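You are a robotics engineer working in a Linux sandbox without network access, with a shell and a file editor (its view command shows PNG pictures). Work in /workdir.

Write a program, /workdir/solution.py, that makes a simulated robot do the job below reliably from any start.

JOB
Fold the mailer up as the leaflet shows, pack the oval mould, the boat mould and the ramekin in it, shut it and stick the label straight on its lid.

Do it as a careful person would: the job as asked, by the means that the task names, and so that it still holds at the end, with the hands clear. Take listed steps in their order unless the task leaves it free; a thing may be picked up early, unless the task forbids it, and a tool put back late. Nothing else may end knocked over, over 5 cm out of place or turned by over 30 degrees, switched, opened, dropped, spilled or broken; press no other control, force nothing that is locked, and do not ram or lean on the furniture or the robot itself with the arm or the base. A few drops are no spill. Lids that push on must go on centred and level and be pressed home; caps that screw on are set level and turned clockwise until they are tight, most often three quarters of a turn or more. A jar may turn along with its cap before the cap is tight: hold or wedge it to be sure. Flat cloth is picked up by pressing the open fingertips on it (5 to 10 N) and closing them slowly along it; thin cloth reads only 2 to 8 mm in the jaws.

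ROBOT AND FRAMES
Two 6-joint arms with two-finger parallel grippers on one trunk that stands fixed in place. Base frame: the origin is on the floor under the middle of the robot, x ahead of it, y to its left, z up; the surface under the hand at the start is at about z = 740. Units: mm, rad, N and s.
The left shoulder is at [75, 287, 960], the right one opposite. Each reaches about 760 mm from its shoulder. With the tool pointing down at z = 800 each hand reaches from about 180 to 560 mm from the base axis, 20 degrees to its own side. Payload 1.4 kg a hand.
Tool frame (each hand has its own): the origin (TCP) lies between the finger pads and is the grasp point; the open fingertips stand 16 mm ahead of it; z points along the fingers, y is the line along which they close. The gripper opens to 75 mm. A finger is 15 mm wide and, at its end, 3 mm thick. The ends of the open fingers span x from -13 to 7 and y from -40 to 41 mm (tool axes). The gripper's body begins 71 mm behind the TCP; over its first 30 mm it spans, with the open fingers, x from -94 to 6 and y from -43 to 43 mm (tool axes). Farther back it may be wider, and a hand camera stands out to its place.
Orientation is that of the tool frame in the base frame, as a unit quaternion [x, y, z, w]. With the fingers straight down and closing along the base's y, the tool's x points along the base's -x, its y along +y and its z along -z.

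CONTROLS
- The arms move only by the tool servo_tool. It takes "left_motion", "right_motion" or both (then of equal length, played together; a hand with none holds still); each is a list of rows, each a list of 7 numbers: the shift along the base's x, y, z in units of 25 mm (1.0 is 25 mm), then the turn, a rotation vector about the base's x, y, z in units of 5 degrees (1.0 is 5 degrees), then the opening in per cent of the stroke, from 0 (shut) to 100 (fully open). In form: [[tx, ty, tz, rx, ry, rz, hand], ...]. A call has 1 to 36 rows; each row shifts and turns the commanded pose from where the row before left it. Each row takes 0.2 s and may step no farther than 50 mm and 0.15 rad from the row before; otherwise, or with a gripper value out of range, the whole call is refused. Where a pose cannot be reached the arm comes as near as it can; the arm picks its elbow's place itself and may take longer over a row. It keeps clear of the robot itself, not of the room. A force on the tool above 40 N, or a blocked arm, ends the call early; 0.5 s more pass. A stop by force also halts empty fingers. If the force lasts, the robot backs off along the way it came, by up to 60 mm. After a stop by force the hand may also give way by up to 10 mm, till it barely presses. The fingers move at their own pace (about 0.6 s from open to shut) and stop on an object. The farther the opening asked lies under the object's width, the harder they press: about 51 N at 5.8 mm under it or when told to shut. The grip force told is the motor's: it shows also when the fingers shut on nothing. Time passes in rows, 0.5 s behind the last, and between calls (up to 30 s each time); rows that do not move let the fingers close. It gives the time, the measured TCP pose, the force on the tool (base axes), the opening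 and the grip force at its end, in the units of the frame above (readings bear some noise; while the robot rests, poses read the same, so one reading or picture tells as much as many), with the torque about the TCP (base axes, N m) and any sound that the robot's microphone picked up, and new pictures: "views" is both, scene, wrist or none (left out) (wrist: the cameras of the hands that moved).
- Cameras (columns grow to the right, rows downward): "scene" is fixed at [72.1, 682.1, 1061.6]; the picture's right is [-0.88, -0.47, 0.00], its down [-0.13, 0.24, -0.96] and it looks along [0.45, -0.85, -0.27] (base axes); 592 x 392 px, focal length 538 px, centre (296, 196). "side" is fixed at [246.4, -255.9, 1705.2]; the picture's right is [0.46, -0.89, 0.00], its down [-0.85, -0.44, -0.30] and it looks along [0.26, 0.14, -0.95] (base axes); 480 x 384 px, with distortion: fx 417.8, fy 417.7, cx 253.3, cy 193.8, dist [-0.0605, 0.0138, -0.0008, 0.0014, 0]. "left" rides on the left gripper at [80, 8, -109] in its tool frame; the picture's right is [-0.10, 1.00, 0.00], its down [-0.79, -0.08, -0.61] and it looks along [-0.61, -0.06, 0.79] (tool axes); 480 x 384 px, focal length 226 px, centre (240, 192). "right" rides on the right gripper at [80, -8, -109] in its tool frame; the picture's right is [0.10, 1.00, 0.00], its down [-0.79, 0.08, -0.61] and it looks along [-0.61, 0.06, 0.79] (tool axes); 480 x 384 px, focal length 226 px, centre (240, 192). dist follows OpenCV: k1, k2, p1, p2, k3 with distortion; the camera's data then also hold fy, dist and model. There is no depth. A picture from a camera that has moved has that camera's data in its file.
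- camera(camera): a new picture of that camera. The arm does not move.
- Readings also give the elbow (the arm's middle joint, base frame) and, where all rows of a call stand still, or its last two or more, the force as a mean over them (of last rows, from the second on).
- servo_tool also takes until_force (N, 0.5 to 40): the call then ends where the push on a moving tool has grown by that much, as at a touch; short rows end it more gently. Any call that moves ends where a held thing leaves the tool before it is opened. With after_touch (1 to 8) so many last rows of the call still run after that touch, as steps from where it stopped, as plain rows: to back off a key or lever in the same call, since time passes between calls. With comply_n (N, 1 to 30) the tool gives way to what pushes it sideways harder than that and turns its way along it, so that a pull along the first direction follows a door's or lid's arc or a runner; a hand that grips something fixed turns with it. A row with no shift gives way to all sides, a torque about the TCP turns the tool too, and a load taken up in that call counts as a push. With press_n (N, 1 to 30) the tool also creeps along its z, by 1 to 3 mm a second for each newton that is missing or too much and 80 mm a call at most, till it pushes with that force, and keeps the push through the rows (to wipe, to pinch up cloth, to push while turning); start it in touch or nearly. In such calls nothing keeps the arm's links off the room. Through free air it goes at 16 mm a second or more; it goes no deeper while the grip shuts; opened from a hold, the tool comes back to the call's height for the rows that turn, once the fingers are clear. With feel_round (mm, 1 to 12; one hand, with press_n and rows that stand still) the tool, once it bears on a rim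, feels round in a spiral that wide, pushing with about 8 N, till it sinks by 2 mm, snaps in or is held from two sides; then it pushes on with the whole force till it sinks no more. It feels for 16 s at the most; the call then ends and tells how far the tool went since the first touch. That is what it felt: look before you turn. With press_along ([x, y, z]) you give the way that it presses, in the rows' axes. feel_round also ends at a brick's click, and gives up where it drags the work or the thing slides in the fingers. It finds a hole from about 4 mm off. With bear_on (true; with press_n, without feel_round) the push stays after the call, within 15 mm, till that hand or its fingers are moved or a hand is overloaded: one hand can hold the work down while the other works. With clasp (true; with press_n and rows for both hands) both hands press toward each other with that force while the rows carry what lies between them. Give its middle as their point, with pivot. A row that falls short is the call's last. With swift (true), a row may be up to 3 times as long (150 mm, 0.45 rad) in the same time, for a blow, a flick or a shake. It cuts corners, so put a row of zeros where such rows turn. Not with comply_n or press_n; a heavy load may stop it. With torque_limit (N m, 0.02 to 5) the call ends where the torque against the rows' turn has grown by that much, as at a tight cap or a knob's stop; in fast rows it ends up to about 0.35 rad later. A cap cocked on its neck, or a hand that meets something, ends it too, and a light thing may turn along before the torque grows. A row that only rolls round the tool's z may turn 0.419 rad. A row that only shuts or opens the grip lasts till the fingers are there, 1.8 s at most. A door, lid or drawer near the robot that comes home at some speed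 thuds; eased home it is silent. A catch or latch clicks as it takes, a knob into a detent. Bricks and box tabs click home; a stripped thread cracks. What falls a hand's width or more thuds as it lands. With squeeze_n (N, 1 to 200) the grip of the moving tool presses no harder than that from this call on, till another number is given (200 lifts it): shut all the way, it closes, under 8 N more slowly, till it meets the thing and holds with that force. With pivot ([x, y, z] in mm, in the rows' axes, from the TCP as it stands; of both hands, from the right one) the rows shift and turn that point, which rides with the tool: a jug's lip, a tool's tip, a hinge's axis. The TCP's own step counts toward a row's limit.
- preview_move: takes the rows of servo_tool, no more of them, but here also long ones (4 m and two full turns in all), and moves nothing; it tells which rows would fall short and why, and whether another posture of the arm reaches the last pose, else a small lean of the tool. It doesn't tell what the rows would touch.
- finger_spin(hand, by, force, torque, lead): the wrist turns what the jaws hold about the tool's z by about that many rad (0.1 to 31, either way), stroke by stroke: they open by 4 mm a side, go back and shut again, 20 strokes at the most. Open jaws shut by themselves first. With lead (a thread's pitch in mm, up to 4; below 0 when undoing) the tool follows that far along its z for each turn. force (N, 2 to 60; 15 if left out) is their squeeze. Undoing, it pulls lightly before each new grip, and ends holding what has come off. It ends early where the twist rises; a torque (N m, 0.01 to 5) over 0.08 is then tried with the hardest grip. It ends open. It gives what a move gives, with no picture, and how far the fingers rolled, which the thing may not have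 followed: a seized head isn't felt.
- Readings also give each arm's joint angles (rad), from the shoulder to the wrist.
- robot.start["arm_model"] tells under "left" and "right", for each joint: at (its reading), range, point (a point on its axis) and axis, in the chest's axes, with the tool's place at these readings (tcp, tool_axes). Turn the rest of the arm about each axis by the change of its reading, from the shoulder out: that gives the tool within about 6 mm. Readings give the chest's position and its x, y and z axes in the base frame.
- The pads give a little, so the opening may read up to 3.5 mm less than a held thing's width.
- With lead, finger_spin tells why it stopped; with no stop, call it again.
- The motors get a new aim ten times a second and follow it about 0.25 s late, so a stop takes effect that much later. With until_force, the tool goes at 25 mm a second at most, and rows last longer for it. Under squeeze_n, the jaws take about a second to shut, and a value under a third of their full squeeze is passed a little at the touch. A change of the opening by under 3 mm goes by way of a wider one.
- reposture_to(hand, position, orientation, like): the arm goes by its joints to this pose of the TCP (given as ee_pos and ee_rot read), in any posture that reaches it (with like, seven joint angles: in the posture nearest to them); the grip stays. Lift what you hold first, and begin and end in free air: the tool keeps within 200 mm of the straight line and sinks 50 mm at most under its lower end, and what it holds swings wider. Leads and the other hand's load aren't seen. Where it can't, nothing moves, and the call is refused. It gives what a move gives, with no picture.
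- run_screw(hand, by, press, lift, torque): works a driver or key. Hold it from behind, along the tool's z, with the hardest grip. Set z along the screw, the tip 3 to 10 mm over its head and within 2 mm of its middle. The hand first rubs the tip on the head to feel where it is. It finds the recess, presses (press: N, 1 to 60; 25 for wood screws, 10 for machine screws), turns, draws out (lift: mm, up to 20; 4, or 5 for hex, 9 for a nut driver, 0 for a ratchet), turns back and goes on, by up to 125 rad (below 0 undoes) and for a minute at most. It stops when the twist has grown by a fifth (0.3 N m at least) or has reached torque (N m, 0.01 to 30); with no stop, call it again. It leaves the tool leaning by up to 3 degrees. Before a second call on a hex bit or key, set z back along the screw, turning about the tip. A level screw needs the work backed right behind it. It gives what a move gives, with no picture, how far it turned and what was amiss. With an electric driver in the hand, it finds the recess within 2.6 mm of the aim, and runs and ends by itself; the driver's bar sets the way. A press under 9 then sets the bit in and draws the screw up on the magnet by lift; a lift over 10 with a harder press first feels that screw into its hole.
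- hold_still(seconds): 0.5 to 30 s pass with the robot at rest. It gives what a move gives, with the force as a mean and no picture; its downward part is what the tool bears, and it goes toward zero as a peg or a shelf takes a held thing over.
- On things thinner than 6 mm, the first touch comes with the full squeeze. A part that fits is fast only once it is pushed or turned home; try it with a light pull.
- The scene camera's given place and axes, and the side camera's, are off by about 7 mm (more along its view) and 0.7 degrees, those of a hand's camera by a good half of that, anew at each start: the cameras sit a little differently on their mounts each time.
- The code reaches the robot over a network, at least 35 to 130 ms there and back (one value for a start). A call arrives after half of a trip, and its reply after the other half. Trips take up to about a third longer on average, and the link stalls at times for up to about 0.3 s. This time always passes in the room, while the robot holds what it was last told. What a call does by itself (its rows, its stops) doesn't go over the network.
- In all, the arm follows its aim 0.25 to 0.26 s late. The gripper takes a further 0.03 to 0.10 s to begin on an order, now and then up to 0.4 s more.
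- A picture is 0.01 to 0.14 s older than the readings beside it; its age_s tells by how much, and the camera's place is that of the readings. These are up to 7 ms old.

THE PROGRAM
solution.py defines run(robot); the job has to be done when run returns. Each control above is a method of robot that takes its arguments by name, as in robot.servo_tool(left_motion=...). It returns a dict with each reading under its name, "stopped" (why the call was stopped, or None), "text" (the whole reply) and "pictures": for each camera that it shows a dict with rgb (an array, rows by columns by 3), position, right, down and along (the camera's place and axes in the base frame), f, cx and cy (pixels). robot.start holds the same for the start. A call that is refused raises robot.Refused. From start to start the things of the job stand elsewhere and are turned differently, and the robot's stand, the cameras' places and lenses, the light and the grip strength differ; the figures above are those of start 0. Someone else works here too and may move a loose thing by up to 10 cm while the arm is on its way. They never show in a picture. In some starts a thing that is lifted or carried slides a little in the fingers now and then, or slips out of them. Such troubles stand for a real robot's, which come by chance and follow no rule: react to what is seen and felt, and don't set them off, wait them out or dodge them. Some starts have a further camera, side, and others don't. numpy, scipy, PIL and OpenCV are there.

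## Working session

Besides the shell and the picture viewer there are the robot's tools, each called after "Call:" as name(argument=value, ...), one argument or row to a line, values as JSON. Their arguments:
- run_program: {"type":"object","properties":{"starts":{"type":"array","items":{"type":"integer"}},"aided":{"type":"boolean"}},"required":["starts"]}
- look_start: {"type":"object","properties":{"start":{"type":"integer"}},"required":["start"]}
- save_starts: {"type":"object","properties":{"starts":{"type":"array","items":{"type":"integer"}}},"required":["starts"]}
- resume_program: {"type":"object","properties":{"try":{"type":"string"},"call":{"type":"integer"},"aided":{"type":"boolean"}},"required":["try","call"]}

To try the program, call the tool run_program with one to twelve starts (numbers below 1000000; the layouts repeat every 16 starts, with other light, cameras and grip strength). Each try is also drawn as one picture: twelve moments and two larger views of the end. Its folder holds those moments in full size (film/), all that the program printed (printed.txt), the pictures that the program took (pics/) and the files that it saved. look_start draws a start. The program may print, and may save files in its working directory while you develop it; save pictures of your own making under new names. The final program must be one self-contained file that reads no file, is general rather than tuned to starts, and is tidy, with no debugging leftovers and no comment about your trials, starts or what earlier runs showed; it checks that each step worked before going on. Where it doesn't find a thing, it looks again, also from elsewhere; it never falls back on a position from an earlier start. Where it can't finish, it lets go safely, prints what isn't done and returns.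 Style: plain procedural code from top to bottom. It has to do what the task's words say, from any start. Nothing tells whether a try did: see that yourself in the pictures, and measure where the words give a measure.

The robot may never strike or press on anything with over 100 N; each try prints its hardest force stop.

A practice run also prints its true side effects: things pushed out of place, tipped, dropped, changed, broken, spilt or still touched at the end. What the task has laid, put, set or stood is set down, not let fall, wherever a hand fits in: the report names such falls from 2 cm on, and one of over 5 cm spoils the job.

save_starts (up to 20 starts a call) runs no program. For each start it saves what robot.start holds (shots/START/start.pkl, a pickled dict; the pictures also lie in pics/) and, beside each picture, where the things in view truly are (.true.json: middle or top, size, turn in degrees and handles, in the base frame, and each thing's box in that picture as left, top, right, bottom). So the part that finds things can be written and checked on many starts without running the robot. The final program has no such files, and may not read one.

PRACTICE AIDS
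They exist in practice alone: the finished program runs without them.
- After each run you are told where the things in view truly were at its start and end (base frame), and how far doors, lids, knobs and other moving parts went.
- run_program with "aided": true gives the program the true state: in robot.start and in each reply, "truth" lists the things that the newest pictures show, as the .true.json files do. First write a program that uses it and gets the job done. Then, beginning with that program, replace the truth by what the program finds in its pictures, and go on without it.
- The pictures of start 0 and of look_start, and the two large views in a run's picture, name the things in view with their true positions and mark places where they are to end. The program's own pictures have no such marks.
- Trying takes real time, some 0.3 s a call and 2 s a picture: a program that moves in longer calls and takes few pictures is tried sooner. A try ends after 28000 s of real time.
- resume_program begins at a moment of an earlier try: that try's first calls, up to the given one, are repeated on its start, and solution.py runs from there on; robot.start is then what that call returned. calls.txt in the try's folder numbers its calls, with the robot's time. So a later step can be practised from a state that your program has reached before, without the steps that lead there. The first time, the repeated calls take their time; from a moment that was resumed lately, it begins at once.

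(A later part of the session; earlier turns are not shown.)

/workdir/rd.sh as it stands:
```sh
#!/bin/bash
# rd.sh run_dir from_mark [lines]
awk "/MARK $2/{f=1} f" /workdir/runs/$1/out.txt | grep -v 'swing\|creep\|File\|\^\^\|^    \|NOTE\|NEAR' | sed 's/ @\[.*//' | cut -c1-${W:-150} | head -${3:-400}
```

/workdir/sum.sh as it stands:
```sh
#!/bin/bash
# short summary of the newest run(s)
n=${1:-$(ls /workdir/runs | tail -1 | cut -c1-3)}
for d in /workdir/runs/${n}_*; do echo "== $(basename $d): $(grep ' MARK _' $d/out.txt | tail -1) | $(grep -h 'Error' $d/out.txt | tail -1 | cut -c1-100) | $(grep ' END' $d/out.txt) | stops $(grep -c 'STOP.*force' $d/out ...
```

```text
truly, at the start (base frame, mm): mailer middle [325.0, -41.0, 741.0], turned -57.0 degrees; oval mould middle [366.0, -331.0, 749.0], turned 49.0 degrees; mailer inside top [329.0, -39.0, 743.0], turned -57.0 degrees; boat mould middle [436.0, 140.0, 751.0], turned -15.0 degrees; ramekin middle [321.0, 251.0, 751.0], turned 89.0 degrees; label middle [450.0, -294.0, 815.0], turned -83.0 degrees; mailer left outer wall middle [261.0, 57.0, 741.0], turned to 0.0 degrees (shut 90.0, open 0.0); mailer left wall top middle [243.0, 84.0, 741.0], turned to 0.0 degrees (shut 90.0, open 0.0); mailer left inner wall middle [226.0, 111.0, 741.0], turned to 0.0 degrees (shut 90.0, open 0.0); mailer left back ear middle [333.0, 92.0, 741.0], turned to 0.0 degrees (shut 90.0, open 0.0); mailer left front ear middle [200.0, 6.0, 741.0], turned to -0.0 degrees (shut 90.0, open 0.0); mailer back wall middle [393.0, 4.0, 741.0], turned to -0.0 degrees (shut 90.0, open 0.0); mailer front wall middle [258.0, -85.0, 741.0], turned to -0.0 degrees (shut 90.0, open 0.0); mailer right front ear middle [318.0, -174.0, 742.0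], turned to -0.0 degrees (shut 90.0, open 0.0); mailer left lid wing middle [405.0, 129.0, 741.0], turned to -0.0 degrees (shut 90.0, open 0.0); mailer right outer wall middle [390.0, -139.0, 741.0], turned to -0.0 degrees (shut 90.0, open 0.0)
truly, at the end (base frame, mm): mailer middle [392.0, 27.0, 741.0], turned -94.0 degrees; oval mould middle [389.0, 73.0, 752.0], turned 95.0 degrees; mailer inside top [396.0, 27.0, 743.0], turned -94.0 degrees; ramekin middle [400.0, 21.0, 754.0], turned -37.0 degrees; label middle [393.0, 9.0, 799.0], turned -94.0 degrees; mailer left wall top middle [398.0, 112.0, 799.0], turned to 94.5 degrees (shut 90.0, open 0.0); mailer left front ear middle [366.0, 114.0, 771.0], turned to 89.4 degrees (shut 90.0, open 0.0); mailer left outer wall middle [398.0, 116.0, 771.0], turned to 89.5 degrees (shut 90.0, open 0.0); mailer left lid wing middle [398.0, 103.0, 776.0], turned to 92.9 degrees (shut 90.0, open 0.0); mailer left inner wall middle [397.0, 109.0, 771.0], turned to 84.7 degrees (shut 90.0, open 0.0); fluted gold cup middle [344.0, 350.0, 753.0], turned -128.0 degrees; mailer right wall top middle [386.0, -58.0, 799.0], turned to 91.4 degrees (shut 90.0, open 0.0); mailer left back ear middle [426.0, 110.0, 769.0], turned to 89.5 degrees (shut 90.0, open 0.0); label feeder middle [495.0, -289.0, 777.0], turned -83.0 degrees; plain silver cup middle [268.0, 350.0, 753.0], turned -128.0 degrees; mailer right front ear middle [355.0, -56.0, 771.0], turned to 89.4 degrees (shut 90.0, open 0.0)
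truly, parts that move: mailer left outer wall turns from 90 (shut) to 0 (open) degrees: 0 at the start, -0.2 to 90.4 on the way, 89.5 at the end; mailer left wall top turns from 90 (shut) to 0 (open) degrees: 0 at the start, 0 to 98.1 on the way, 94.5 at the end; mailer left inner wall turns from 90 (shut) to 0 (open) degrees: 0 at the start, -0.1 to 108.9 on the way, 84.7 at the end; mailer left back ear turns from 90 (shut) to 0 (open) degrees: 0 at the start, -63.8 to 171.8 on the way, 89.5 at the end; mailer left front ear turns from 90 (shut) to 0 (open) degrees: -0 at the start, -78.1 to 164.2 on the way, 89.4 at the end; mailer back wall turns from 90 (shut) to 0 (open) degrees: -0 at the start, -0 to 161.8 on the way, 91.3 at the end; mailer front wall turns from 90 (shut) to 0 (open) degrees: -0 at the start, -0 to 161.1 on the way, 85.1 at the end; mailer right front ear turns from 90 (shut) to 0 (open) degrees: -0 at the start, -78.1 to 165.5 on the way, 89.4 at the end

start 48: the program ran to its end; ended at 1222 s after 672 calls; force stops 0; side effects: none; picture: runs/104_start48/film.png
truly, at the start (base frame, mm): mailer middle [385.0, -49.0, 741.0], turned -116.0 degrees; oval mould middle [408.0, -349.0, 749.0], turned 83.0 degrees; mailer inside top [389.0, -50.0, 743.0], turned -116.0 degrees; boat mould middle [366.0, 231.0, 748.0], turned 139.0 degrees; ramekin middle [589.0, 131.0, 751.0], turned 111.0 degrees; label middle [522.0, -366.0, 815.0], turned -82.0 degrees; mailer left front ear middle [362.0, 83.0, 741.0], turned to -0.0 degrees (shut 90.0, open 0.0); mailer right inner wall middle [305.0, -211.0, 741.0], turned to -0.0 degrees (shut 90.0, open 0.0); mailer right wall top middle [319.0, -183.0, 741.0], turned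 to -0.0 degrees (shut 90.0, open 0.0); mailer right back ear middle [408.0, -180.0, 741.0], turned to 0.0 degrees (shut 90.0, open 0.0); mailer right outer wall middle [333.0, -154.0, 741.0], turned to -0.0 degrees (shut 90.0, open 0.0); mailer front wall middle [313.0, -13.0, 741.0], turned to 0.0 degrees (shut 90.0, open 0.0); mailer left outer wall middle [438.0, 57.0, 741.0], turned to -0.0 degrees (shut 90.0, open 0.0); mailer left wall top middle [452.0, 86.0, 741.0], turned to -0.0 degrees (shut 90.0, open 0.0); mailer right lid wing middle [485.0, -208.0, 741.0], turned to 0.0 degrees (shut 90.0, open 0.0); mailer left inner wall middle [466.0, 114.0, 741.0], turned to -0.0 degrees (shut 90.0, open 0.0)
truly, at the end (base frame, mm): mailer middle [384.0, -5.0, 741.0], turned -89.0 degrees; oval mould middle [379.0, 39.0, 752.0], turned 101.0 degrees; mailer inside top [388.0, -5.0, 743.0], turned -89.0 degrees; boat mould middle [383.0, -56.0, 751.0], turned 69.0 degrees; ramekin middle [402.0, -10.0, 754.0], turned -30.0 degrees; label middle [385.0, -27.0, 799.0], turned -89.0 degrees; mailer right wall top middle [386.0, -91.0, 799.0], turned to 92.9 degrees (shut 90.0, open 0.0); mailer left wall top middle [383.0, 80.0, 799.0], turned to 94.4 degrees (shut 90.0, open 0.0); mailer right front ear middle [354.0, -91.0, 771.0], turned to 89.4 degrees (shut 90.0, open 0.0); mailer left front ear middle [351.0, 79.0, 771.0], turned to 89.4 degrees (shut 90.0, open 0.0); mailer right outer wall middle [386.0, -94.0, 771.0], turned to 89.5 degrees (shut 90.0, open 0.0); plain silver cup middle [318.0, 350.0, 753.0], turned -128.0 degrees; mailer left outer wall middle [383.0, 83.0, 771.0], turned to 89.5 degrees (shut 90.0, open 0.0); mailer right lid wing middle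 [386.0, -81.0, 776.0], turned to 92.3 degrees (shut 90.0, open 0.0); mailer right inner wall middle [386.0, -87.0, 771.0], turned to 86.4 degrees (shut 90.0, open 0.0); mailer left lid wing middle [384.0, 71.0, 776.0], turned to 92.1 degrees (shut 90.0, open 0.0)
truly, parts that move: mailer left front ear turns from 90 (shut) to 0 (open) degrees: -0 at the start, -77.6 to 164.4 on the way, 89.4 at the end; mailer right inner wall turns from 90 (shut) to 0 (open) degrees: -0 at the start, -0.1 to 102.5 on the way, 86.4 at the end; mailer right wall top turns from 90 (shut) to 0 (open) degrees: -0 at the start, -0 to 99.3 on the way, 92.9 at the end; mailer right back ear turns from 90 (shut) to 0 (open) degrees: 0 at the start, -74.1 to 172 on the way, 89.5 at the end; mailer right outer wall turns from 90 (shut) to 0 (open) degrees: -0 at the start, -0 to 90.4 on the way, 89.5 at the end; mailer front wall turns from 90 (shut) to 0 (open) degrees: 0 at the start, 0 to 161 on the way, 85 at the end; mailer left outer wall turns from 90 (shut) to 0 (open) degrees: -0 at the start, -0.2 to 90.4 on the way, 89.5 at the end; mailer left wall top turns from 90 (shut) to 0 (open) degrees: -0 at the start, -0 to 98.9 on the way, 94.4 at the end

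start 49: the program ran to its end; ended at 1390 s after 756 calls; force stops 1, the hardest at 40 N; side effects: none; picture: runs/104_start49/film.png
truly, at the start (base frame, mm): mailer middle [446.0, -3.0, 741.0], turned -92.0 degrees; oval mould middle [504.0, -376.0, 749.0], turned -16.0 degrees; mailer inside top [450.0, -3.0, 743.0], turned -92.0 degrees; boat mould middle [445.0, 265.0, 748.0], turned 95.0 degrees; ramekin middle [641.0, 185.0, 751.0], turned 122.0 degrees; label middle [591.0, -348.0, 815.0], turned -102.0 degrees; mailer right front ear middle [364.0, -108.0, 741.0], turned to -0.0 degrees (shut 90.0, open 0.0); mailer left front ear middle [371.0, 107.0, 741.0], turned to -0.0 degrees (shut 90.0, open 0.0); mailer front wall middle [366.0, 0.0, 741.0], turned to 0.0 degrees (shut 90.0, open 0.0); mailer right wall top middle [442.0, -153.0, 741.0], turned to -0.0 degrees (shut 90.0, open 0.0); mailer right inner wall middle [441.0, -184.0, 741.0], turned to -0.0 degrees (shut 90.0, open 0.0); mailer right outer wall middle [443.0, -120.0, 741.0], turned to -0.0 degrees (shut 90.0, open 0.0); mailer left outer wall middle [450.0, 115.0, 741.0], turned to -0.0 degrees (shut 90.0, open 0.0); mailer left wall top middle [451.0, 147.0, 741.0], turned to -0.0 degrees (shut 90.0, open 0.0); mailer left inner wall middle [452.0, 178.0, 741.0], turned to -0.0 degrees (shut 90.0, open 0.0); mailer right back ear middle [522.0, -113.0, 741.0], turned to 0.0 degrees (shut 90.0, open 0.0)
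truly, at the end (base frame, mm): mailer middle [458.0, -54.0, 741.0], turned -77.0 degrees; oval mould middle [444.0, -11.0, 752.0], turned 112.0 degrees; mailer inside top [462.0, -53.0, 743.0], turned -77.0 degrees; boat mould middle [459.0, -108.0, 751.0], turned 83.0 degrees; ramekin middle [460.0, -64.0, 754.0], turned 31.0 degrees; label middle [591.0, -348.0, 815.0], turned -102.0 degrees; mailer tuck flap middle [405.0, -67.0, 858.0], turned to 44.0 degrees (shut 90.0, open 0.0); mailer right lid wing middle [473.0, -129.0, 814.0], turned to 92.5 degrees (shut 90.0, open 0.0); mailer right wall top middle [477.0, -137.0, 800.0], turned to 82.9 degrees (shut 90.0, open 0.0); mailer right front ear middle [449.0, -144.0, 769.0], turned to 89.5 degrees (shut 90.0, open 0.0); mailer right outer wall middle [478.0, -141.0, 771.0], turned to 89.6 degrees (shut 90.0, open 0.0); mailer right inner wall middle [476.0, -134.0, 772.0], turned to 96.3 degrees (shut 90.0, open 0.0); mailer lid middle [468.0, -52.0, 830.0], turned to 50.9 degrees (shut 90.0, open 0.0); mailer front wall middle [408.0, -66.0, 770.0], turned to 91.3 degrees (shut 90.0, open 0.0); plain silver cup middle [418.0, 350.0, 753.0], turned -128.0 degrees; mailer right back ear middle [505.0, -131.0, 769.0], turned to 89.5 degrees (shut 90.0, open 0.0)
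truly, parts that move: mailer right front ear turns from 90 (shut) to 0 (open) degrees: -0 at the start, -78.9 to 164.8 on the way, 89.5 at the end; mailer left front ear turns from 90 (shut) to 0 (open) degrees: -0 at the start, -78.9 to 164.9 on the way, 89.5 at the end; mailer front wall turns from 90 (shut) to 0 (open) degrees: 0 at the start, 0 to 161.6 on the way, 91.3 at the end; mailer right wall top turns from 90 (shut) to 0 (open) degrees: -0 at the start, -0 to 98.9 on the way, 82.9 at the end; mailer right inner wall turns from 90 (shut) to 0 (open) degrees: -0 at the start, -0.1 to 108.8 on the way, 96.3 at the end; mailer right outer wall turns from 90 (shut) to 0 (open) degrees: -0 at the start, -0 to 90.3 on the way, 89.6 at the end; mailer left outer wall turns from 90 (shut) to 0 (open) degrees: -0 at the start, -0.2 to 90.5 on the way, 89.5 at the end; mailer left wall top turns from 90 (shut) to 0 (open) degrees: -0 at the start, -0 to 99 on the way, 93.6 at the end

start 50: the program ran to its end; ended at 1194 s after 661 calls; force stops 0; side effects: none; picture: runs/104_start50/film.png
truly, at the start (base frame, mm): mailer middle [351.0, 76.0, 741.0], turned -111.0 degrees; oval mould middle [383.0, -329.0, 749.0], turned -145.0 degrees; mailer inside top [355.0, 75.0, 743.0], turned -111.0 degrees; boat mould middle [555.0, 209.0, 748.0], turned -34.0 degrees; ramekin middle [365.0, 321.0, 751.0], turned 77.0 degrees; label middle [483.0, -357.0, 815.0], turned -72.0 degrees; mailer right inner wall middle [287.0, -93.0, 741.0], turned to -0.0 degrees (shut 90.0, open 0.0); mailer front wall middle [276.0, 105.0, 741.0], turned to 0.0 degrees (shut 90.0, open 0.0); mailer right wall top middle [298.0, -64.0, 741.0], turned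 to -0.0 degrees (shut 90.0, open 0.0); mailer left front ear middle [315.0, 205.0, 741.0], turned to -0.0 degrees (shut 90.0, open 0.0); mailer right outer wall middle [309.0, -34.0, 741.0], turned to -0.0 degrees (shut 90.0, open 0.0); mailer left outer wall middle [393.0, 186.0, 741.0], turned to -0.0 degrees (shut 90.0, open 0.0); mailer right back ear middle [387.0, -52.0, 741.0], turned to 0.0 degrees (shut 90.0, open 0.0); mailer back wall middle [426.0, 48.0, 741.0], turned to -0.0 degrees (shut 90.0, open 0.0); mailer left wall top middle [404.0, 216.0, 741.0], turned to -0.0 degrees (shut 90.0, open 0.0); mailer right front ear middle [239.0, 4.0, 741.0], turned to -0.0 degrees (shut 90.0, open 0.0)
truly, at the end (base frame, mm): mailer middle [397.0, -8.0, 741.0], turned -93.0 degrees; mailer inside top [401.0, -8.0, 743.0], turned -93.0 degrees; ramekin middle [409.0, -20.0, 754.0], turned -8.0 degrees; label middle [394.0, -30.0, 799.0], turned -93.0 degrees; mailer left wall top middle [400.0, 77.0, 799.0], turned to 94.2 degrees (shut 90.0, open 0.0); mailer right wall top middle [393.0, -93.0, 800.0], turned to 80.9 degrees (shut 90.0, open 0.0); mailer left front ear middle [369.0, 78.0, 771.0], turned to 89.4 degrees (shut 90.0, open 0.0); mailer right front ear middle [361.0, -92.0, 771.0], turned to 89.4 degrees (shut 90.0, open 0.0); mailer right outer wall middle [393.0, -97.0, 771.0], turned to 89.6 degrees (shut 90.0, open 0.0); mailer left outer wall middle [401.0, 80.0, 771.0], turned to 89.5 degrees (shut 90.0, open 0.0); mailer right inner wall middle [393.0, -90.0, 772.0], turned to 98.3 degrees (shut 90.0, open 0.0); mailer left lid wing middle [401.0, 68.0, 776.0], turned to 92.4 degrees (shut 90.0, open 0.0); mailer right lid wing middle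 [394.0, -84.0, 776.0], turned to 92.4 degrees (shut 90.0, open 0.0); mailer left inner wall middle [400.0, 73.0, 771.0], turned to 85.1 degrees (shut 90.0, open 0.0); mailer right back ear middle [421.0, -94.0, 769.0], turned to 89.5 degrees (shut 90.0, open 0.0); mailer left back ear middle [429.0, 76.0, 769.0], turned to 89.5 degrees (shut 90.0, open 0.0)
truly, parts that move: mailer right inner wall turns from 90 (shut) to 0 (open) degrees: -0 at the start, -0 to 109.7 on the way, 98.3 at the end; mailer front wall turns from 90 (shut) to 0 (open) degrees: 0 at the start, 0 to 161.2 on the way, 85 at the end; mailer right wall top turns from 90 (shut) to 0 (open) degrees: -0 at the start, -0 to 98.8 on the way, 80.9 at the end; mailer left front ear turns from 90 (shut) to 0 (open) degrees: -0 at the start, -78.1 to 164.3 on the way, 89.4 at the end; mailer right outer wall turns from 90 (shut) to 0 (open) degrees: -0 at the start, -0.1 to 90.4 on the way, 89.6 at the end; mailer left outer wall turns from 90 (shut) to 0 (open) degrees: -0 at the start, -0.2 to 90.3 on the way, 89.5 at the end; mailer right back ear turns from 90 (shut) to 0 (open) degrees: 0 at the start, -76.2 to 172 on the way, 89.5 at the end; mailer back wall turns from 90 (shut) to 0 (open) degrees: -0 at the start, -0 to 162.5 on the way, 91.3 at the end

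start 51: the program ran to its end; ended at 1294 s after 715 calls; force stops 1, the hardest at 40 N; side effects: none; picture: runs/104_start51/film.png
truly, at the start (base frame, mm): mailer middle [403.0, -59.0, 741.0], turned -123.0 degrees; oval mould middle [344.0, -502.0, 749.0], turned 21.0 degrees; mailer inside top [406.0, -61.0, 743.0], turned -123.0 degrees; boat mould middle [375.0, 155.0, 748.0], turned -144.0 degrees; ramekin middle [597.0, 59.0, 751.0], turned 32.0 degrees; label middle [503.0, -471.0, 815.0], turned -82.0 degrees; mailer right inner wall middle [304.0, -210.0, 741.0], turned to -0.0 degrees (shut 90.0, open 0.0); plain silver cup middle [318.0, 400.0, 753.0], turned -154.0 degrees; mailer right back ear middle [410.0, -192.0, 741.0], turned to 0.0 degrees (shut 90.0, open 0.0); mailer right wall top middle [321.0, -184.0, 741.0], turned to -0.0 degrees (shut 90.0, open 0.0); plain silver cup middle [318.0, 325.0, 753.0], turned -141.0 degrees; mailer right outer wall middle [339.0, -157.0, 741.0], turned to -0.0 degrees (shut 90.0, open 0.0); plain silver cup middle [318.0, 475.0, 753.0], turned -167.0 degrees; mailer right lid wing middle [483.0, -228.0, 741.0], turned to 0.0 degrees (shut 90.0, open 0.0); fluted gold cup middle [394.0, 400.0, 753.0], turned -154.0 degrees; fluted gold cup middle [394.0, 325.0, 753.0], turned -141.0 degrees
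truly, at the end (base frame, mm): mailer middle [386.0, -57.0, 741.0], turned -91.0 degrees; oval mould middle [381.0, -14.0, 752.0], turned 98.0 degrees; mailer inside top [390.0, -57.0, 743.0], turned -91.0 degrees; boat mould middle [378.0, -105.0, 751.0], turned -103.0 degrees; ramekin middle [398.0, -65.0, 754.0], turned -123.0 degrees; label middle [384.0, -80.0, 799.0], turned -92.0 degrees; mailer right wall top middle [384.0, -142.0, 800.0], turned to 82.6 degrees (shut 90.0, open 0.0); mailer right front ear middle [352.0, -142.0, 772.0], turned to 89.4 degrees (shut 90.0, open 0.0); plain silver cup middle [318.0, 250.0, 753.0], turned -128.0 degrees; mailer right outer wall middle [384.0, -146.0, 771.0], turned to 89.6 degrees (shut 90.0, open 0.0); mailer right lid wing middle [385.0, -133.0, 776.0], turned to 92.8 degrees (shut 90.0, open 0.0); mailer right inner wall middle [384.0, -139.0, 772.0], turned to 96.6 degrees (shut 90.0, open 0.0); fluted gold cup middle [394.0, 250.0, 753.0], turned -128.0 degrees; mailer right back ear middle [412.0, -143.0, 769.0], turned to 89.5 degrees (shut 90.0, open 0.0); plain silver cup middle [318.0, 325.0, 753.0], turned -141.0 degrees; fluted gold cup middle [394.0, 325.0, 753.0], turned -141.0 degrees
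truly, parts that move: mailer right inner wall turns from 90 (shut) to 0 (open) degrees: -0 at the start, -0.1 to 109.1 on the way, 96.6 at the end; mailer right back ear turns from 90 (shut) to 0 (open) degrees: 0 at the start, -69.6 to 172 on the way, 89.5 at the end; mailer right wall top turns from 90 (shut) to 0 (open) degrees: -0 at the start, -0 to 98.2 on the way, 82.6 at the end; mailer right outer wall turns from 90 (shut) to 0 (open) degrees: -0 at the start, -0 to 89.9 on the way, 89.6 at the end; mailer right lid wing turns from 90 (shut) to 0 (open) degrees: 0 at the start, -1.5 to 172 on the way, 92.8 at the end; mailer left front ear turns from 90 (shut) to 0 (open) degrees: -0 at the start, -75.9 to 164.1 on the way, 89.4 at the end; mailer right front ear turns from 90 (shut) to 0 (open) degrees: -0 at the start, -75.9 to 164.8 on the way, 89.4 at the end; mailer front wall turns from 90 (shut) to 0 (open) degrees: 0 at the start, -0.1 to 160.6 on the way, 83.1 at the end

start 52: the program ran to its end; ended at 1330 s after 750 calls; force stops 1, the hardest at 40 N; side effects: none; picture: runs/104_start52/film.png
truly, at the start (base frame, mm): mailer middle [435.0, 0.0, 741.0], turned -70.0 degrees; oval mould middle [453.0, -289.0, 749.0], turned 83.0 degrees; mailer inside top [439.0, 2.0, 743.0], turned -70.0 degrees; boat mould middle [370.0, 246.0, 748.0], turned 138.0 degrees; ramekin middle [561.0, 153.0, 754.0], turned -17.0 degrees; label middle [568.0, -385.0, 815.0], turned -93.0 degrees; mailer left front ear middle [324.0, 74.0, 741.0], turned to -0.0 degrees (shut 90.0, open 0.0); mailer left outer wall middle [394.0, 111.0, 741.0], turned to 0.0 degrees (shut 90.0, open 0.0); mailer left wall top middle [383.0,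 141.0, 741.0], turned to 0.0 degrees (shut 90.0, open 0.0); mailer front wall middle [360.0, -27.0, 741.0], turned to -0.0 degrees (shut 90.0, open 0.0); mailer left inner wall middle [372.0, 170.0, 741.0], turned to 0.0 degrees (shut 90.0, open 0.0); mailer left back ear middle [472.0, 128.0, 741.0], turned to 0.0 degrees (shut 90.0, open 0.0); mailer back wall middle [511.0, 28.0, 741.0], turned to -0.0 degrees (shut 90.0, open 0.0); mailer right front ear middle [398.0, -128.0, 741.0], turned to -0.0 degrees (shut 90.0, open 0.0); mailer right outer wall middle [476.0, -110.0, 741.0], turned to -0.0 degrees (shut 90.0, open 0.0); mailer left lid wing middle [551.0, 148.0, 741.0], turned to -0.0 degrees (shut 90.0, open 0.0)
truly, at the end (base frame, mm): mailer middle [348.0, -24.0, 741.0], turned -86.0 degrees; oval mould middle [341.0, 15.0, 752.0], turned 108.0 degrees; mailer inside top [352.0, -23.0, 743.0], turned -86.0 degrees; boat mould middle [344.0, -75.0, 751.0], turned 74.0 degrees; ramekin middle [367.0, -35.0, 754.0], turned 173.0 degrees; label middle [350.0, -43.0, 799.0], turned -87.0 degrees; mailer right wall top middle [354.0, -109.0, 800.0], turned to 82.0 degrees (shut 90.0, open 0.0); mailer right front ear middle [322.0, -111.0, 771.0], turned to 89.4 degrees (shut 90.0, open 0.0); mailer right outer wall middle [355.0, -112.0, 771.0], turned to 89.6 degrees (shut 90.0, open 0.0); mailer right inner wall middle [354.0, -105.0, 772.0], turned to 97.2 degrees (shut 90.0, open 0.0); mailer right lid wing middle [355.0, -99.0, 776.0], turned to 92.5 degrees (shut 90.0, open 0.0); mailer right back ear middle [383.0, -106.0, 769.0], turned to 89.5 degrees (shut 90.0, open 0.0); plain silver cup middle [368.0, 350.0, 753.0], turned -128.0 degrees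; mailer left wall top middle [342.0, 61.0, 800.0], turned to 89.2 degrees (shut 90.0, open 0.0); mailer lid middle [348.0, -24.0, 797.0], turned to 91.3 degrees (shut 90.0, open 0.0); mailer left outer wall middle [342.0, 65.0, 771.0], turned to 89.5 degrees (shut 90.0, open 0.0)
truly, parts that move: mailer left front ear turns from 90 (shut) to 0 (open) degrees: -0 at the start, -78.9 to 165.6 on the way, 89.4 at the end; mailer left outer wall turns from 90 (shut) to 0 (open) degrees: 0 at the start, -0.2 to 90.4 on the way, 89.5 at the end; mailer left wall top turns from 90 (shut) to 0 (open) degrees: 0 at the start, 0 to 98.2 on the way, 89.2 at the end; mailer front wall turns from 90 (shut) to 0 (open) degrees: -0 at the start, -0 to 161.7 on the way, 83.9 at the end; mailer left inner wall turns from 90 (shut) to 0 (open) degrees: 0 at the start, -0.1 to 110.1 on the way, 90.1 at the end; mailer left back ear turns from 90 (shut) to 0 (open) degrees: 0 at the start, -43.6 to 171.7 on the way, 89.5 at the end; mailer back wall turns from 90 (shut) to 0 (open) degrees: -0 at the start, -0 to 162.3 on the way, 91.3 at the end; mailer right front ear turns from 90 (shut) to 0 (open) degrees: -0 at the start, -78.9 to 165.3 on the way, 89.4 at the end

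start 53: the program ran to its end; ended at 1229 s after 657 calls; force stops 0; side effects: none; picture: runs/104_start53/film.png
truly, at the start (base frame, mm): mailer middle [389.0, -88.0, 741.0], turned -85.0 degrees; oval mould middle [327.0, -413.0, 749.0], turned -169.0 degrees; mailer inside top [393.0, -88.0, 743.0], turned -85.0 degrees; boat mould middle [542.0, 178.0, 748.0], turned 101.0 degrees; ramekin middle [571.0, 95.0, 751.0], turned 87.0 degrees; label middle [509.0, -400.0, 815.0], turned -118.0 degrees; plain silver cup middle [318.0, 375.0, 753.0], turned -141.0 degrees; plain silver cup middle [318.0, 450.0, 753.0], turned -154.0 degrees; fluted gold cup middle [394.0, 375.0, 753.0], turned -141.0 degrees; fluted gold cup middle [394.0, 450.0, 753.0], turned -154.0 degrees; plain silver cup middle [318.0, 300.0, 753.0], turned -128.0 degrees; plain silver cup middle [318.0, 525.0, 753.0], turned -167.0 degrees; mailer right wall top middle [402.0, -237.0, 741.0], turned to -0.0 degrees (shut 90.0, open 0.0); mailer right front ear middle [319.0, -202.0, 741.0], turned to -0.0 degrees (shut 90.0, open 0.0); mailer right inner wall middle [404.0, -269.0, 741.0], turned to -0.0 degrees (shut 90.0, open 0.0); mailer right outer wall middle [399.0, -205.0, 741.0], turned to -0.0 degrees (shut 90.0, open 0.0)
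truly, at the end (base frame, mm): mailer middle [380.0, -38.0, 741.0], turned -94.0 degrees; oval mould middle [382.0, 7.0, 752.0], turned -84.0 degrees; mailer inside top [384.0, -38.0, 743.0], turned -94.0 degrees; boat mould middle [371.0, -83.0, 751.0], turned 71.0 degrees; ramekin middle [393.0, -46.0, 754.0], turned -11.0 degrees; label middle [379.0, -61.0, 802.0], turned -94.0 degrees; mailer right wall top middle [373.0, -123.0, 800.0], turned to 87.3 degrees (shut 90.0, open 0.0); mailer right front ear middle [342.0, -121.0, 771.0], turned to 89.4 degrees (shut 90.0, open 0.0); mailer right outer wall middle [373.0, -126.0, 771.0], turned to 89.5 degrees (shut 90.0, open 0.0); mailer right lid wing middle [374.0, -114.0, 779.0], turned to 92.3 degrees (shut 90.0, open 0.0); mailer right inner wall middle [374.0, -119.0, 772.0], turned to 92.0 degrees (shut 90.0, open 0.0); plain silver cup middle [318.0, 300.0, 753.0], turned -128.0 degrees; mailer right back ear middle [402.0, -125.0, 769.0], turned to 89.5 degrees (shut 90.0, open 0.0); fluted gold cup middle [394.0, 300.0, 753.0], turned -128.0 degrees; mailer lid middle [380.0, -38.0, 800.0], turned to 88.5 degrees (shut 90.0, open 0.0); plain silver cup middle [318.0, 375.0, 753.0], turned -141.0 degrees
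truly, parts that move: mailer right wall top turns from 90 (shut) to 0 (open) degrees: -0 at the start, -0 to 98.3 on the way, 87.3 at the end; mailer right front ear turns from 90 (shut) to 0 (open) degrees: -0 at the start, -75.2 to 164.6 on the way, 89.4 at the end; mailer right inner wall turns from 90 (shut) to 0 (open) degrees: -0 at the start, -0.1 to 109.1 on the way, 92 at the end; mailer right outer wall turns from 90 (shut) to 0 (open) degrees: -0 at the start, -0 to 90.4 on the way, 89.5 at the end; mailer left inner wall turns from 90 (shut) to 0 (open) degrees: -0 at the start, -0.1 to 108.9 on the way, 89.1 at the end; mailer left wall top turns from 90 (shut) to 0 (open) degrees: -0 at the start, -0 to 99.1 on the way, 90.2 at the end; mailer left front ear turns from 90 (shut) to 0 (open) degrees: -0 at the start, -75.2 to 165.4 on the way, 89.4 at the end; mailer front wall turns from 90 (shut) to 0 (open) degrees: 0 at the start, 0 to 160.4 on the way, 84.7 at the end

start 54: the program ran to its end; ended at 1215 s after 680 calls; force stops 0; side effects: none; picture: runs/104_start54/film.png
truly, at the start (base frame, mm): mailer middle [393.0, -22.0, 741.0], turned -92.0 degrees; oval mould middle [298.0, -469.0, 749.0], turned -139.0 degrees; mailer inside top [397.0, -22.0, 743.0], turned -92.0 degrees; boat mould middle [447.0, 225.0, 748.0], turned 81.0 degrees; ramekin middle [594.0, 95.0, 753.0], turned -46.0 degrees; label middle [503.0, -381.0, 815.0], turned -74.0 degrees; plain silver cup middle [318.0, 450.0, 753.0], turned -154.0 degrees; plain silver cup middle [318.0, 375.0, 753.0], turned -141.0 degrees; plain silver cup middle [318.0, 525.0, 753.0], turned -167.0 degrees; mailer right inner wall middle [386.0, -203.0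, 741.0], turned to 0.0 degrees (shut 90.0, open 0.0); fluted gold cup middle [394.0, 450.0, 753.0], turned -154.0 degrees; fluted gold cup middle [394.0, 375.0, 753.0], turned -141.0 degrees; mailer right wall top middle [387.0, -171.0, 741.0], turned to 0.0 degrees (shut 90.0, open 0.0); plain silver cup middle [318.0, 300.0, 753.0], turned -128.0 degrees; mailer right front ear middle [310.0, -126.0, 741.0], turned to -0.0 degrees (shut 90.0, open 0.0); mailer right outer wall middle [388.0, -139.0, 741.0], turned to -0.0 degrees (shut 90.0, open 0.0)
truly, at the end (base frame, mm): mailer middle [389.0, -42.0, 741.0], turned -88.0 degrees; oval mould middle [385.0, 6.0, 752.0], turned -78.0 degrees; mailer inside top [393.0, -42.0, 743.0], turned -88.0 degrees; boat mould middle [385.0, -86.0, 751.0], turned 83.0 degrees; ramekin middle [403.0, -46.0, 754.0], turned 172.0 degrees; label middle [391.0, -66.0, 799.0], turned -89.0 degrees; mailer right wall top middle [392.0, -127.0, 800.0], turned to 84.1 degrees (shut 90.0, open 0.0); mailer right front ear middle [361.0, -128.0, 771.0], turned to 89.4 degrees (shut 90.0, open 0.0); plain silver cup middle [318.0, 300.0, 753.0], turned -128.0 degrees; mailer right outer wall middle [392.0, -130.0, 771.0], turned to 89.5 degrees (shut 90.0, open 0.0); mailer right lid wing middle [393.0, -118.0, 776.0], turned to 91.6 degrees (shut 90.0, open 0.0); mailer right inner wall middle [392.0, -123.0, 772.0], turned to 95.2 degrees (shut 90.0, open 0.0); fluted gold cup middle [394.0, 300.0, 753.0], turned -128.0 degrees; mailer right back ear middle [421.0, -126.0, 769.0], turned to 89.5 degrees (shut 90.0, open 0.0); plain silver cup middle [318.0, 375.0, 753.0], turned -141.0 degrees; mailer lid middle [390.0, -42.0,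 797.0], turned to 91.3 degrees (shut 90.0, open 0.0)
truly, parts that move: mailer right inner wall turns from 90 (shut) to 0 (open) degrees: 0 at the start, -0.1 to 108.9 on the way, 95.2 at the end; mailer right wall top turns from 90 (shut) to 0 (open) degrees: 0 at the start, 0 to 99.1 on the way, 84.1 at the end; mailer right front ear turns from 90 (shut) to 0 (open) degrees: -0 at the start, -76.7 to 164.8 on the way, 89.4 at the end; mailer right outer wall turns from 90 (shut) to 0 (open) degrees: -0 at the start, -0 to 90.4 on the way, 89.5 at the end; mailer left front ear turns from 90 (shut) to 0 (open) degrees: -0 at the start, -76.7 to 164.1 on the way, 89.4 at the end; mailer left inner wall turns from 90 (shut) to 0 (open) degrees: -0 at the start, -0.1 to 109.2 on the way, 85.1 at the end; mailer left wall top turns from 90 (shut) to 0 (open) degrees: -0 at the start, -0 to 99 on the way, 94.2 at the end; mailer left outer wall turns from 90 (shut) to 0 (open) degrees: -0 at the start, -0.2 to 90.4 on the way, 89.5 at the end

start 55: the program ran to its end; ended at 1223 s after 695 calls; force stops 0; side effects: none; picture: runs/104_start55/film.png
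truly, at the start (base frame, mm): mailer middle [430.0, -10.0, 741.0], turned -94.0 degrees; oval mould middle [424.0, -350.0, 749.0], turned 65.0 degrees; mailer inside top [434.0, -10.0, 743.0], turned -94.0 degrees; boat mould middle [415.0, 253.0, 748.0], turned -109.0 degrees; ramekin middle [595.0, 158.0, 751.0], turned -118.0 degrees; label middle [545.0, -293.0, 815.0], turned -79.0 degrees; mailer right inner wall middle [416.0, -191.0, 741.0], turned to -0.0 degrees (shut 90.0, open 0.0); mailer right front ear middle [342.0, -111.0, 741.0], turned to -0.0 degrees (shut 90.0, open 0.0); mailer right wall top middle [418.0, -159.0, 741.0], turned to -0.0 degrees (shut 90.0, open 0.0); mailer right outer wall middle [421.0, -127.0, 741.0], turned to -0.0 degrees (shut 90.0, open 0.0); mailer right back ear middle [500.0, -123.0, 741.0], turned to 0.0 degrees (shut 90.0, open 0.0); mailer left front ear middle [359.0, 103.0, 741.0], turned to -0.0 degrees (shut 90.0, open 0.0); mailer front wall middle [350.0, -4.0, 741.0], turned to 0.0 degrees (shut 90.0, open 0.0); mailer left outer wall middle [438.0, 107.0, 741.0], turned to -0.0 degrees (shut 90.0, open 0.0); mailer left wall top middle [441.0, 140.0, 741.0], turned to -0.0 degrees (shut 90.0, open 0.0); mailer back wall middle [510.0, -16.0, 741.0], turned to -0.0 degrees (shut 90.0, open 0.0)
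truly, at the end (base frame, mm): mailer middle [376.0, 32.0, 741.0], turned -90.0 degrees; oval mould middle [373.0, 77.0, 752.0], turned 104.0 degrees; mailer inside top [380.0, 32.0, 743.0], turned -90.0 degrees; boat mould middle [370.0, -15.0, 751.0], turned -100.0 degrees; ramekin middle [391.0, 24.0, 754.0], turned 136.0 degrees; label middle [377.0, 9.0, 799.0], turned -89.0 degrees; mailer left wall top middle [376.0, 118.0, 799.0], turned to 94.3 degrees (shut 90.0, open 0.0); mailer left front ear middle [344.0, 117.0, 771.0], turned to 89.4 degrees (shut 90.0, open 0.0); mailer left outer wall middle [376.0, 121.0, 771.0], turned to 89.5 degrees (shut 90.0, open 0.0); mailer left lid wing middle [377.0, 109.0, 776.0], turned to 92.2 degrees (shut 90.0, open 0.0); mailer left inner wall middle [376.0, 114.0, 771.0], turned to 85.0 degrees (shut 90.0, open 0.0); mailer left back ear middle [404.0, 118.0, 769.0], turned to 89.5 degrees (shut 90.0, open 0.0); plain silver cup middle [368.0, 350.0, 753.0], turned -128.0 degrees; mailer right wall top middle [377.0, -53.0, 800.0], turned to 85.6 degrees (shut 90.0, open 0.0); mailer right front ear middle [346.0, -53.0, 771.0], turned to 89.4 degrees (shut 90.0, open 0.0); mailer lid middle [377.0, 32.0, 797.0], turned to 91.3 degrees (shut 90.0, open 0.0)
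truly, parts that move: mailer right inner wall turns from 90 (shut) to 0 (open) degrees: -0 at the start, -0 to 108.3 on the way, 93.7 at the end; mailer right front ear turns from 90 (shut) to 0 (open) degrees: -0 at the start, -78.9 to 164.9 on the way, 89.4 at the end; mailer right wall top turns from 90 (shut) to 0 (open) degrees: -0 at the start, -0 to 98.4 on the way, 85.6 at the end; mailer right outer wall turns from 90 (shut) to 0 (open) degrees: -0 at the start, -0 to 90.3 on the way, 89.5 at the end; mailer right back ear turns from 90 (shut) to 0 (open) degrees: 0 at the start, -76.3 to 172 on the way, 89.5 at the end; mailer left front ear turns from 90 (shut) to 0 (open) degrees: -0 at the start, -78.9 to 164.7 on the way, 89.4 at the end; mailer front wall turns from 90 (shut) to 0 (open) degrees: 0 at the start, 0 to 161.4 on the way, 84.9 at the end; mailer left outer wall turns from 90 (shut) to 0 (open) degrees: -0 at the start, -0.2 to 90.4 on the way, 89.5 at the end
```

```bash
cd /workdir; ./sum.sh; W=190 ./rd.sh 104_start49 wingR 110
```

```text
== 104_start44: 781 MARK _stick_label |  | 783 END real 2071 cpu 122 sim 1350.0 | stops 0 notes 0
== 104_start45: 694 MARK _stick_label |  | 696 END real 1950 cpu 114 sim 1218.7 | stops 0 notes 1
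== 104_start46: 720 MARK _stick_label |  | 722 END real 2016 cpu 129 sim 1310.0 | stops 0 notes 0
== 104_start47: 721 MARK _stick_label |  | 723 END real 2039 cpu 123 sim 1303.0 | stops 0 notes 0
== 104_start48: 670 MARK _stick_label |  | 672 END real 1943 cpu 113 sim 1221.8 | stops 0 notes 0
== 104_start49: 584 MARK _fold_wings | RuntimeError: out of reach | 756 END real 2106 cpu 133 sim 1390.2 | stops 1 notes 0
== 104_start50: 659 MARK _stick_label |  | 661 END real 1971 cpu 104 sim 1193.7 | stops 0 notes 0
== 104_start51: 713 MARK _stick_label |  | 715 END real 2050 cpu 119 sim 1293.5 | stops 1 notes 0
== 104_start52: 748 MARK _stick_label |  | 750 END real 2117 cpu 123 sim 1329.9 | stops 1 notes 7
== 104_start53: 655 MARK _stick_label |  | 657 END real 1927 cpu 111 sim 1228.7 | stops 0 notes 0
== 104_start54: 678 MARK _stick_label |  | 680 END real 1999 cpu 119 sim 1215.4 | stops 0 notes 0
== 104_start55: 693 MARK _stick_label |  | 695 END real 1961 cpu 119 sim 1222.5 | stops 0 notes 0
583 MARK wingR
584 MARK _fold_wings
588 obs left 0.63 moved [-2.4  5.1] 1.3 err [-2.4  2.8] 0.1  outerR~81 topR~79
593 felt [-0.7 81.  53.7] back=90
594 strip [-3.5 84.3 58.1] 
595 strip [-10.7  85.2  53.4] [0.4, 1.0, 24.8] 
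599 obs right 0.53 moved [ 1.8 -5.5] 1.7 err [-1.1  0.6] -0.3  outerL~80
600 MARK strip
605 pinch [ 52.3  26.1 171.3] 2.1 flap=-1.1 lid=0.3 back~90.3 Lwing=92.7 Rwing=92.8 
606 (-15, 55) [ 66.3  27.5 167.4] 2.1 flap=47.7 lid=-2.4 back~90.3 Lwing=92.7 Rwing=92.8 flap=48 lid=-2
607 (-35, 114) [ 95.5  26.7 149.1] 2.1 flap=109.8 lid=-23.1 back~90.3 Lwing=92.7 Rwing=92.7 flap=110 lid=-23
608 back [ 57.9  27.8 168.2] 2.1 flap=58.6 lid=-0.6 back~90.3 Lwing=92.7 Rwing=92.7 flap=59 lid=-1
609 off [  6.5  52.8 206.8] 30.2 flap=58.1 lid~-0.6 back=84.7 Lwing=92.7 Rwing=92.7 back=85
614 obs right 0.59 moved [ 0.1 -1.3] 0.4 err [-2.  -0.6] -0.9  flap=58
615 MARK flap
618 at [ 92.3 -10.1 136.2] [ 17.8 -10.3 136.2] 74.5 flap=58.1 lid=-5.5 back~84.7 [-10.2  91.4  54.8] lid=-6
619 on [ 48.9 -12.1 135.7] [-25.3 -11.7 143.7] 74.6 flap=58.0 lid=2.7 back~84.7 [-11.   91.5  54.5] lid=3
620 tip [ 21.4 -12.  137.4] [ 28.5 -11.  132.8] N 1.5 lag 4.6 lid=16
621 tip [ -2.8 -12.  123.3] [  6.1 -10.8 124.7] N 2.0 lag 7.5 lid=32
622 tip [ -2.8 -12.  123.3] [ -2.4 -12.5 121. ] N 2.8 lag -1.2 lid=39
622 2.5 [ -2.4 -12.5 121. ] [-73.7 -12.4 144.1] 75.0 flap=58.0 lid=38.7 back~84.7 [-10.9  91.6  53.8] 
623 (array([ -2.8, -12. , 123.3]), array([0., 0., 0.])) [-11.7 -11.5 122.3] [-57.1 -11.3 138.6] 48.3 flap=57.9 lid=42.9 back~84.7 [-11.   91.5  53.9] lid=43
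624 (array([ -2.8, -12. , 123.3]), array([0.8, 0. , 0.1])) [ -8.6 -12.2 122.6] [-54.3 -11.9 138.4] 48.3 flap=57.9 lid=41.8 back~84.7 [-11.   91.5  53.9] 
625 (array([ -2.8, -12. , 123.3]), array([1.3, 0. , 0.2])) [ -4.2 -12.2 122.8] [-50.2 -11.9 137.7] 48.3 flap=57.8 lid=39.7 back~84.7 [-10.8  91.5  53.9] lid=40
626 STOP stopped in row 1 (left hand): the force on the tool passed its limit at 40 N (the readings
627 (array([ -2.8, -12. , 123.3]), array([1.4, 0. , 0.3])) [ -2.3 -12.4 123.1] [-48.3 -12.2 137.8] 48.3 flap=57.8 lid=37.8 back~84.7 [-23.9 119.2   4.4] lid=38
628 (array([ -2.1, -12. , 120.3]), array([1.4, 0. , 0.3])) [ -0.1 -13.4 119.3] [-46.1 -13.9 115.5] 46.2 flap=82.1 lid=43.4 back~84.7 [-24.3 118.6   4.4] flap=82 lid=43
629 (array([ -2.1, -12. , 116.3]), array([1.1, 0. , 0.6])) [ -1.7 -13.6 114.6] [-43.7 -13.5 103.3] 43.5 flap=88.0 lid=49.1 back~84.7 [-23.8 118.8   4.9] flap=88 lid=49
630 (array([ -1.8, -12. , 110.5]), array([0.9, 0. , 0.9])) [  0.4 -11.7 110. ] [-36.9 -11.8  94.2] 40.5 flap=86.1 lid=55.6 back~84.7 [-24.2 118.9   4.8] flap=86 lid=56
631 (array([ -2.8, -12. , 104.6]), array([0.5, 0. , 1.3])) [ -4.3 -12.  103.1] [-37.3 -12.   84.7] 37.8 flap=83.6 lid=63.0 back~84.7 [-24.  119.1   4.6] flap=84 lid=63
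632 (array([ -7.9, -12. ,  97.5]), array([0.6, 0. , 1.3])) [ -3.8 -10.1  98.5] [-33.9 -10.4  75.7] 37.8 flap=76.2 lid=67.8 back~84.7 [-24.  119.1   4.6] flap=76 lid=68
633 (array([ -7.9, -12. ,  97.5]), array([-0.2,  0. ,  1.7])) [ -5.5 -10.9  97.9] [-35.6 -10.9  75.2] 37.7 flap=72.6 lid=68.6 back~84.7 [-24.  119.1   4.6] flap=73
634 (array([-13.8, -12. ,  89.1]), array([-0.6,  0. ,  2. ])) [-10.5 -12.7  93.9] [-38.2 -13.1  66.7] 38.8 flap=68.0 lid=72.3 back~84.7 [-24.3 118.8   4.6] flap=68 lid=72
635 (array([-13.8, -12. ,  89.1]), array([-0.8,  0. ,  1.7])) [-12.  -13.8  91.7] [-40.  -13.8  64.4] 39.1 flap=65.7 lid=73.8 back~84.7 [-24.2 118.9   4.5] flap=66
636 [-12.7 -12.   83.3] [-12.  -12.5  83.8] [-56.2 -12.3  72. ] 45.8 flap=58.1 lid=77.6 back~84.7 [-24.6 119.    4.4] Lwing=88 flap=58 lid=78
637 [-15.2 -12.   75.1] [-29.6 -11.8  70.7] [-78.9 -11.5  80.7] 50.3 flap=44.4 lid=84.7 back~84.7 [-24.1 119.2   4.9] flap=44 lid=85
638 [-19.  -12.   56.8] [-17.  -11.3  65.8] [-65.3 -11.5  78.8] 50.0 flap=23.6 lid=86.6 back~84.7 [-23.9 119.4   4.7] flap=24 lid=87
639 left [-11.4 129.5 167.7] [-50.2 129.8 160.9] 39.4 flap=44.0 lid~86.6 back~84.7 [-24.3 118.8   4.7] flap=44 front=89
645 obs right 0.54 moved [ 28.7 -15.7] -2.9 err [-2.2 -0.3] 0.2  lid=65 flap=-60 wingL=90 wingR=90 back=80
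651 obs left 0.62 moved [-2.1  6.4] 0.2 err [-4.3  6.1] 0.4 
657 felt [-8.3 79.7 57.3] Lwing=97 back=91 lid=50
658 strip [-14.8  84.3  59.4] Lwing=93
659 strip [-20.4  84.9  52. ] [0.1, 1.1, 25.5] Linner=85 Ltop=94
663 obs right 0.66 moved [ 2.5 -4.1] 0.4 err [-1.6 -1. ] -0.2 
668 at [ 93.8 -11.5 136.5] [ 18.8 -11.4 136.4] 75.0 flap=44.0 lid=50.0 back=91.3 [-21.8  88.4  52.1] 
669 on [ 42.3 -12.7 137.3] [-32.1 -12.5 146.9] 75.0 flap=44.0 lid=50.0 back~91.3 [-22.5  88.6  51.7] 
670 tip [ 21.4 -12.  137.4] [  8.6 -10.9 130.5] N 1.5 lag -14.5 
671 tip [ -2.8 -12.  123.3] [ -4.1 -13.6 123. ] N 0.1 lag -1.2 
671 0.1 [ -4.1 -13.6 123. ] [-75.3 -12.8 146.7] 75.0 flap=44.0 lid=50.0 back~91.3 [-22.4  88.4  51.9] 
672 (array([ -2.8, -12. , 123.3]), array([0., 0., 0.])) [ -8.  -14.3 122.3] [-53.5 -14.1 137.4] 47.9 flap=44.0 lid=50.0 back~91.3 [-22.4  88.4  51.9] 
673 (array([ -2.8, -12. , 123.3]), array([0.4, 0. , 0.1])) [ -4.5 -16.3 124.4] [-50.1 -15.6 139.1] 47.9 flap=44.0 lid=50.0 back~91.3 [-22.4  88.4  51.9] 
674 (array([ -2.8, -12. , 123.3]), array([ 0.6,  0. , -0.1])) [  1.2 -11.3 120.7] [-46.5 -11.3 124.8] 47.9 flap=45.4 lid=50.0 back~91.3 [-22.4  88.4  51.9] 
675 (array([ -2.8, -12. , 123.3]), array([0.2, 0. , 0.5])) [ -1.9 -13.  122.2] [-49.5 -12.7 126.9] 47.9 flap=45.4 lid=50.0 back~91.3 [-22.4  88.4  51.9] 
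676 (array([ -2.1, -12. , 120.3]), array([0.2, 0. , 0.5])) [  6.3 -15.6 125.9] [-40.5 -15.7 121.1] 47.0 flap=48.6 lid=52.9 back~91.3 [-22.4  88.4  51.9] flap=49 lid=53
677 (array([ -2.1, -12. , 120.3]), array([-0.3,  0. ,  0.1])) [  3.1 -13.9 124.4] [-43.7 -14.  119.9] 47.0 flap=48.6 lid=53.6 back~91.3 [-22.4  88.4  51.9] 
678 (array([ -2.1, -12. , 120.3]), array([-0.6,  0. , -0.3])) [ -1.1 -13.2 122.5] [-47.9 -13.1 118.9] 47.0 flap=48.6 lid=53.5 back~91.3 [-22.4  88.4  51.9] 
679 (array([ -2.1, -12. , 116.3]), array([-0.6,  0. , -0.6])) [ -8.5 -10.9 111.6] [-50.1 -10.9 101.6] 42.8 flap=63.2 lid=61.9 back~91.3 [-22.   88.3  52. ] flap=63 lid=62
680 (array([ -2.1, -12. , 116.3]), array([-0.2,  0. , -0.3])) [ -8.2 -10.3 112. ] [-50.  -10.2 101.8] 43.0 flap=63.2 lid=61.8 back~91.3 [-22.   88.3  52. ] 
681 (array([ -2.1, -12. , 116.3]), array([ 0.2,  0. , -0. ])) [ -7.9 -10.3 112.1] [-49.7 -10.2 101.9] 43.0 flap=63.2 lid=61.7 back~91.3 [-22.   88.3  52. ] 
682 (array([ -1.8, -12. , 110.5]), array([0.5, 0. , 0.2])) [ -2.2 -10.7 111.5] [-39.8 -10.9  96. ] 40.6 flap=69.5 lid=72.6 back~91.3 [-22.   88.3  51.3] flap=70 lid=73
683 (array([ -2.8, -12. , 104.6]), array([0.5, 0. , 0.2])) [ -8.8 -10.2  98.4] [-41.8 -10.2  81.2] 37.2 flap=69.6 lid=81.2 back~91.3 [-21.8  88.   51.7] lid=81
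684 (array([ -2.8, -12. , 104.6]), array([0.8, 0. , 0.6])) [ -9.  -10.   98.6] [-42.   -9.9  81.2] 37.3 flap=69.8 lid=80.8 back~91.3 [-21.6  87.9  51.7] 
685 (array([ -2.8, -12. , 104.6]), array([1.2, 0. , 0.9])) [ -7.2  -9.8 101.4] [-40.1  -9.9  83.9] 37.3 flap=72.0 lid=79.6 back~91.3 [-21.6  87.9  51.8] flap=72 lid=80
686 (array([ -7.9, -12. ,  97.5]), array([1.5, 0. , 1. ])) [ -1.6  -8.2 104.1] [-31.5  -9.   81.4] 37.5 flap=70.1 lid=81.1 back~91.3 [-20.3  87.5  52.2] flap=70
687 (array([ -7.9, -12. ,  97.5]), array([1.1, 0. , 0.7])) [ -2.6  -9.2 103.6] [-32.   -9.8  81.3] 37.0 flap=68.7 lid=81.7 back~91.3 [-20.3  87.5  52.2] lid=82
688 (array([ -7.9, -12. ,  97.5]), array([0.7, 0. , 0.4])) [ -3.6  -9.5 101. ] [-33.2 -10.   78.8] 37.0 flap=65.3 lid=83.1 back~91.3 [-20.3  87.5  52.2] flap=65
689 (array([-13.8, -12. ,  89.1]), array([0.2, 0. , 0.5])) [-7.1 -8.1 99.1] [-34.1  -9.2  72.1] 38.2 flap=62.0 lid=86.0 back~91.3 [-19.9  87.6  51.6] flap=62 front=91 lid=86
690 (array([-13.8, -12. ,  89.1]), array([-0. ,  0. , -0.1])) [-8.1 -9.7 99. ] [-34.8 -10.7  72.3] 37.8 flap=61.8 lid=86.0 back~91.3 [-19.9  87.6  51.6] 
691 (array([-13.8, -12. ,  89.1]), array([-0.1,  0. , -0.9])) [-8.1 -9.9 99.1] [-34.8 -10.8  72.3] 37.8 flap=61.5 lid=86.1 back~91.3 [-19.9  87.6  51.6] 
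692 [-12.7 -12.   83.3] [-25.2 -14.7  76.7] [-68.9 -13.7  66.8] 44.8 flap=54.0 lid=85.9 back~91.3 [-20.1  87.4  51.9] flap=54
693 [-15.2 -12.   75.1] [-30.6 -12.6  71.1] [-79.5 -12.   80.5] 49.8 flap=52.8 lid=85.4 back~91.3 [-19.8  87.3  52. ] 
694 [-19.  -12.   56.8] [-30.3 -11.1  64.6] [-77.2 -11.2  79.8] 49.3 flap=37.5 lid=86.8 back~91.3 [-19.8  87.3  52. ] flap=38
695 left [-12.3 126.8 171.8] [-51.7 127.1 164.9] 40.0 flap=44.0 lid=52.9 back=91.3 [-19.8  87.3  52. ] flap=44 lid=53
701 obs right 0.59 moved [18.   4.3] 10.5 err [-1. -1.] -0.6  lid=65 flap=35 wingL=90 wingR=93 back=81 lid~65
707 obs left 0.66 moved [-2.6  5.2] 0.2 err [-3.5  4.2] -0.5 
714 felt [ 3.1 79.6 58. ] 
715 strip [-15.4 107.2  15.5] 
721 obs left 0.66 moved [-0.1 -0.7] 0.0 err [-4.1  4.8] -0.5 
728 felt [ 2.5 78.7 57.1] Lwing=95 lid=51
729 strip [ 2.  84.8 57.6] Lwing=93
730 strip [-2.8 88.7 49.5] [-2.3, 1.8, 26.4] 
736 obs left 0.6 moved [ 0.3 -0.1] 0.1 err [-4.4  5.1] -0.3 
743 felt [ 5.5 76.7 58.8] 
744 strip [ 5.6 83.2 59.1] 
745 strip [ 2.  87.6 51. ] [-1.6, 4.0, 27.7] 
749 obs right 0.58 moved [ 2.6 -9.2] 0.0 err [-2.9 -3.5] -0.3 
750 UNREACH right 48 [ 563. -219.  988.]
750 REPORT Stopped: out of reach. Not done: shutting the lid, the label.
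750 Traceback (most recent call last):
RuntimeError: out of reach

753 UNREACH right 24 [ 466. -334.  950.]
756 MARK end
756 END real 2106 cpu 133 sim 1390.2
```

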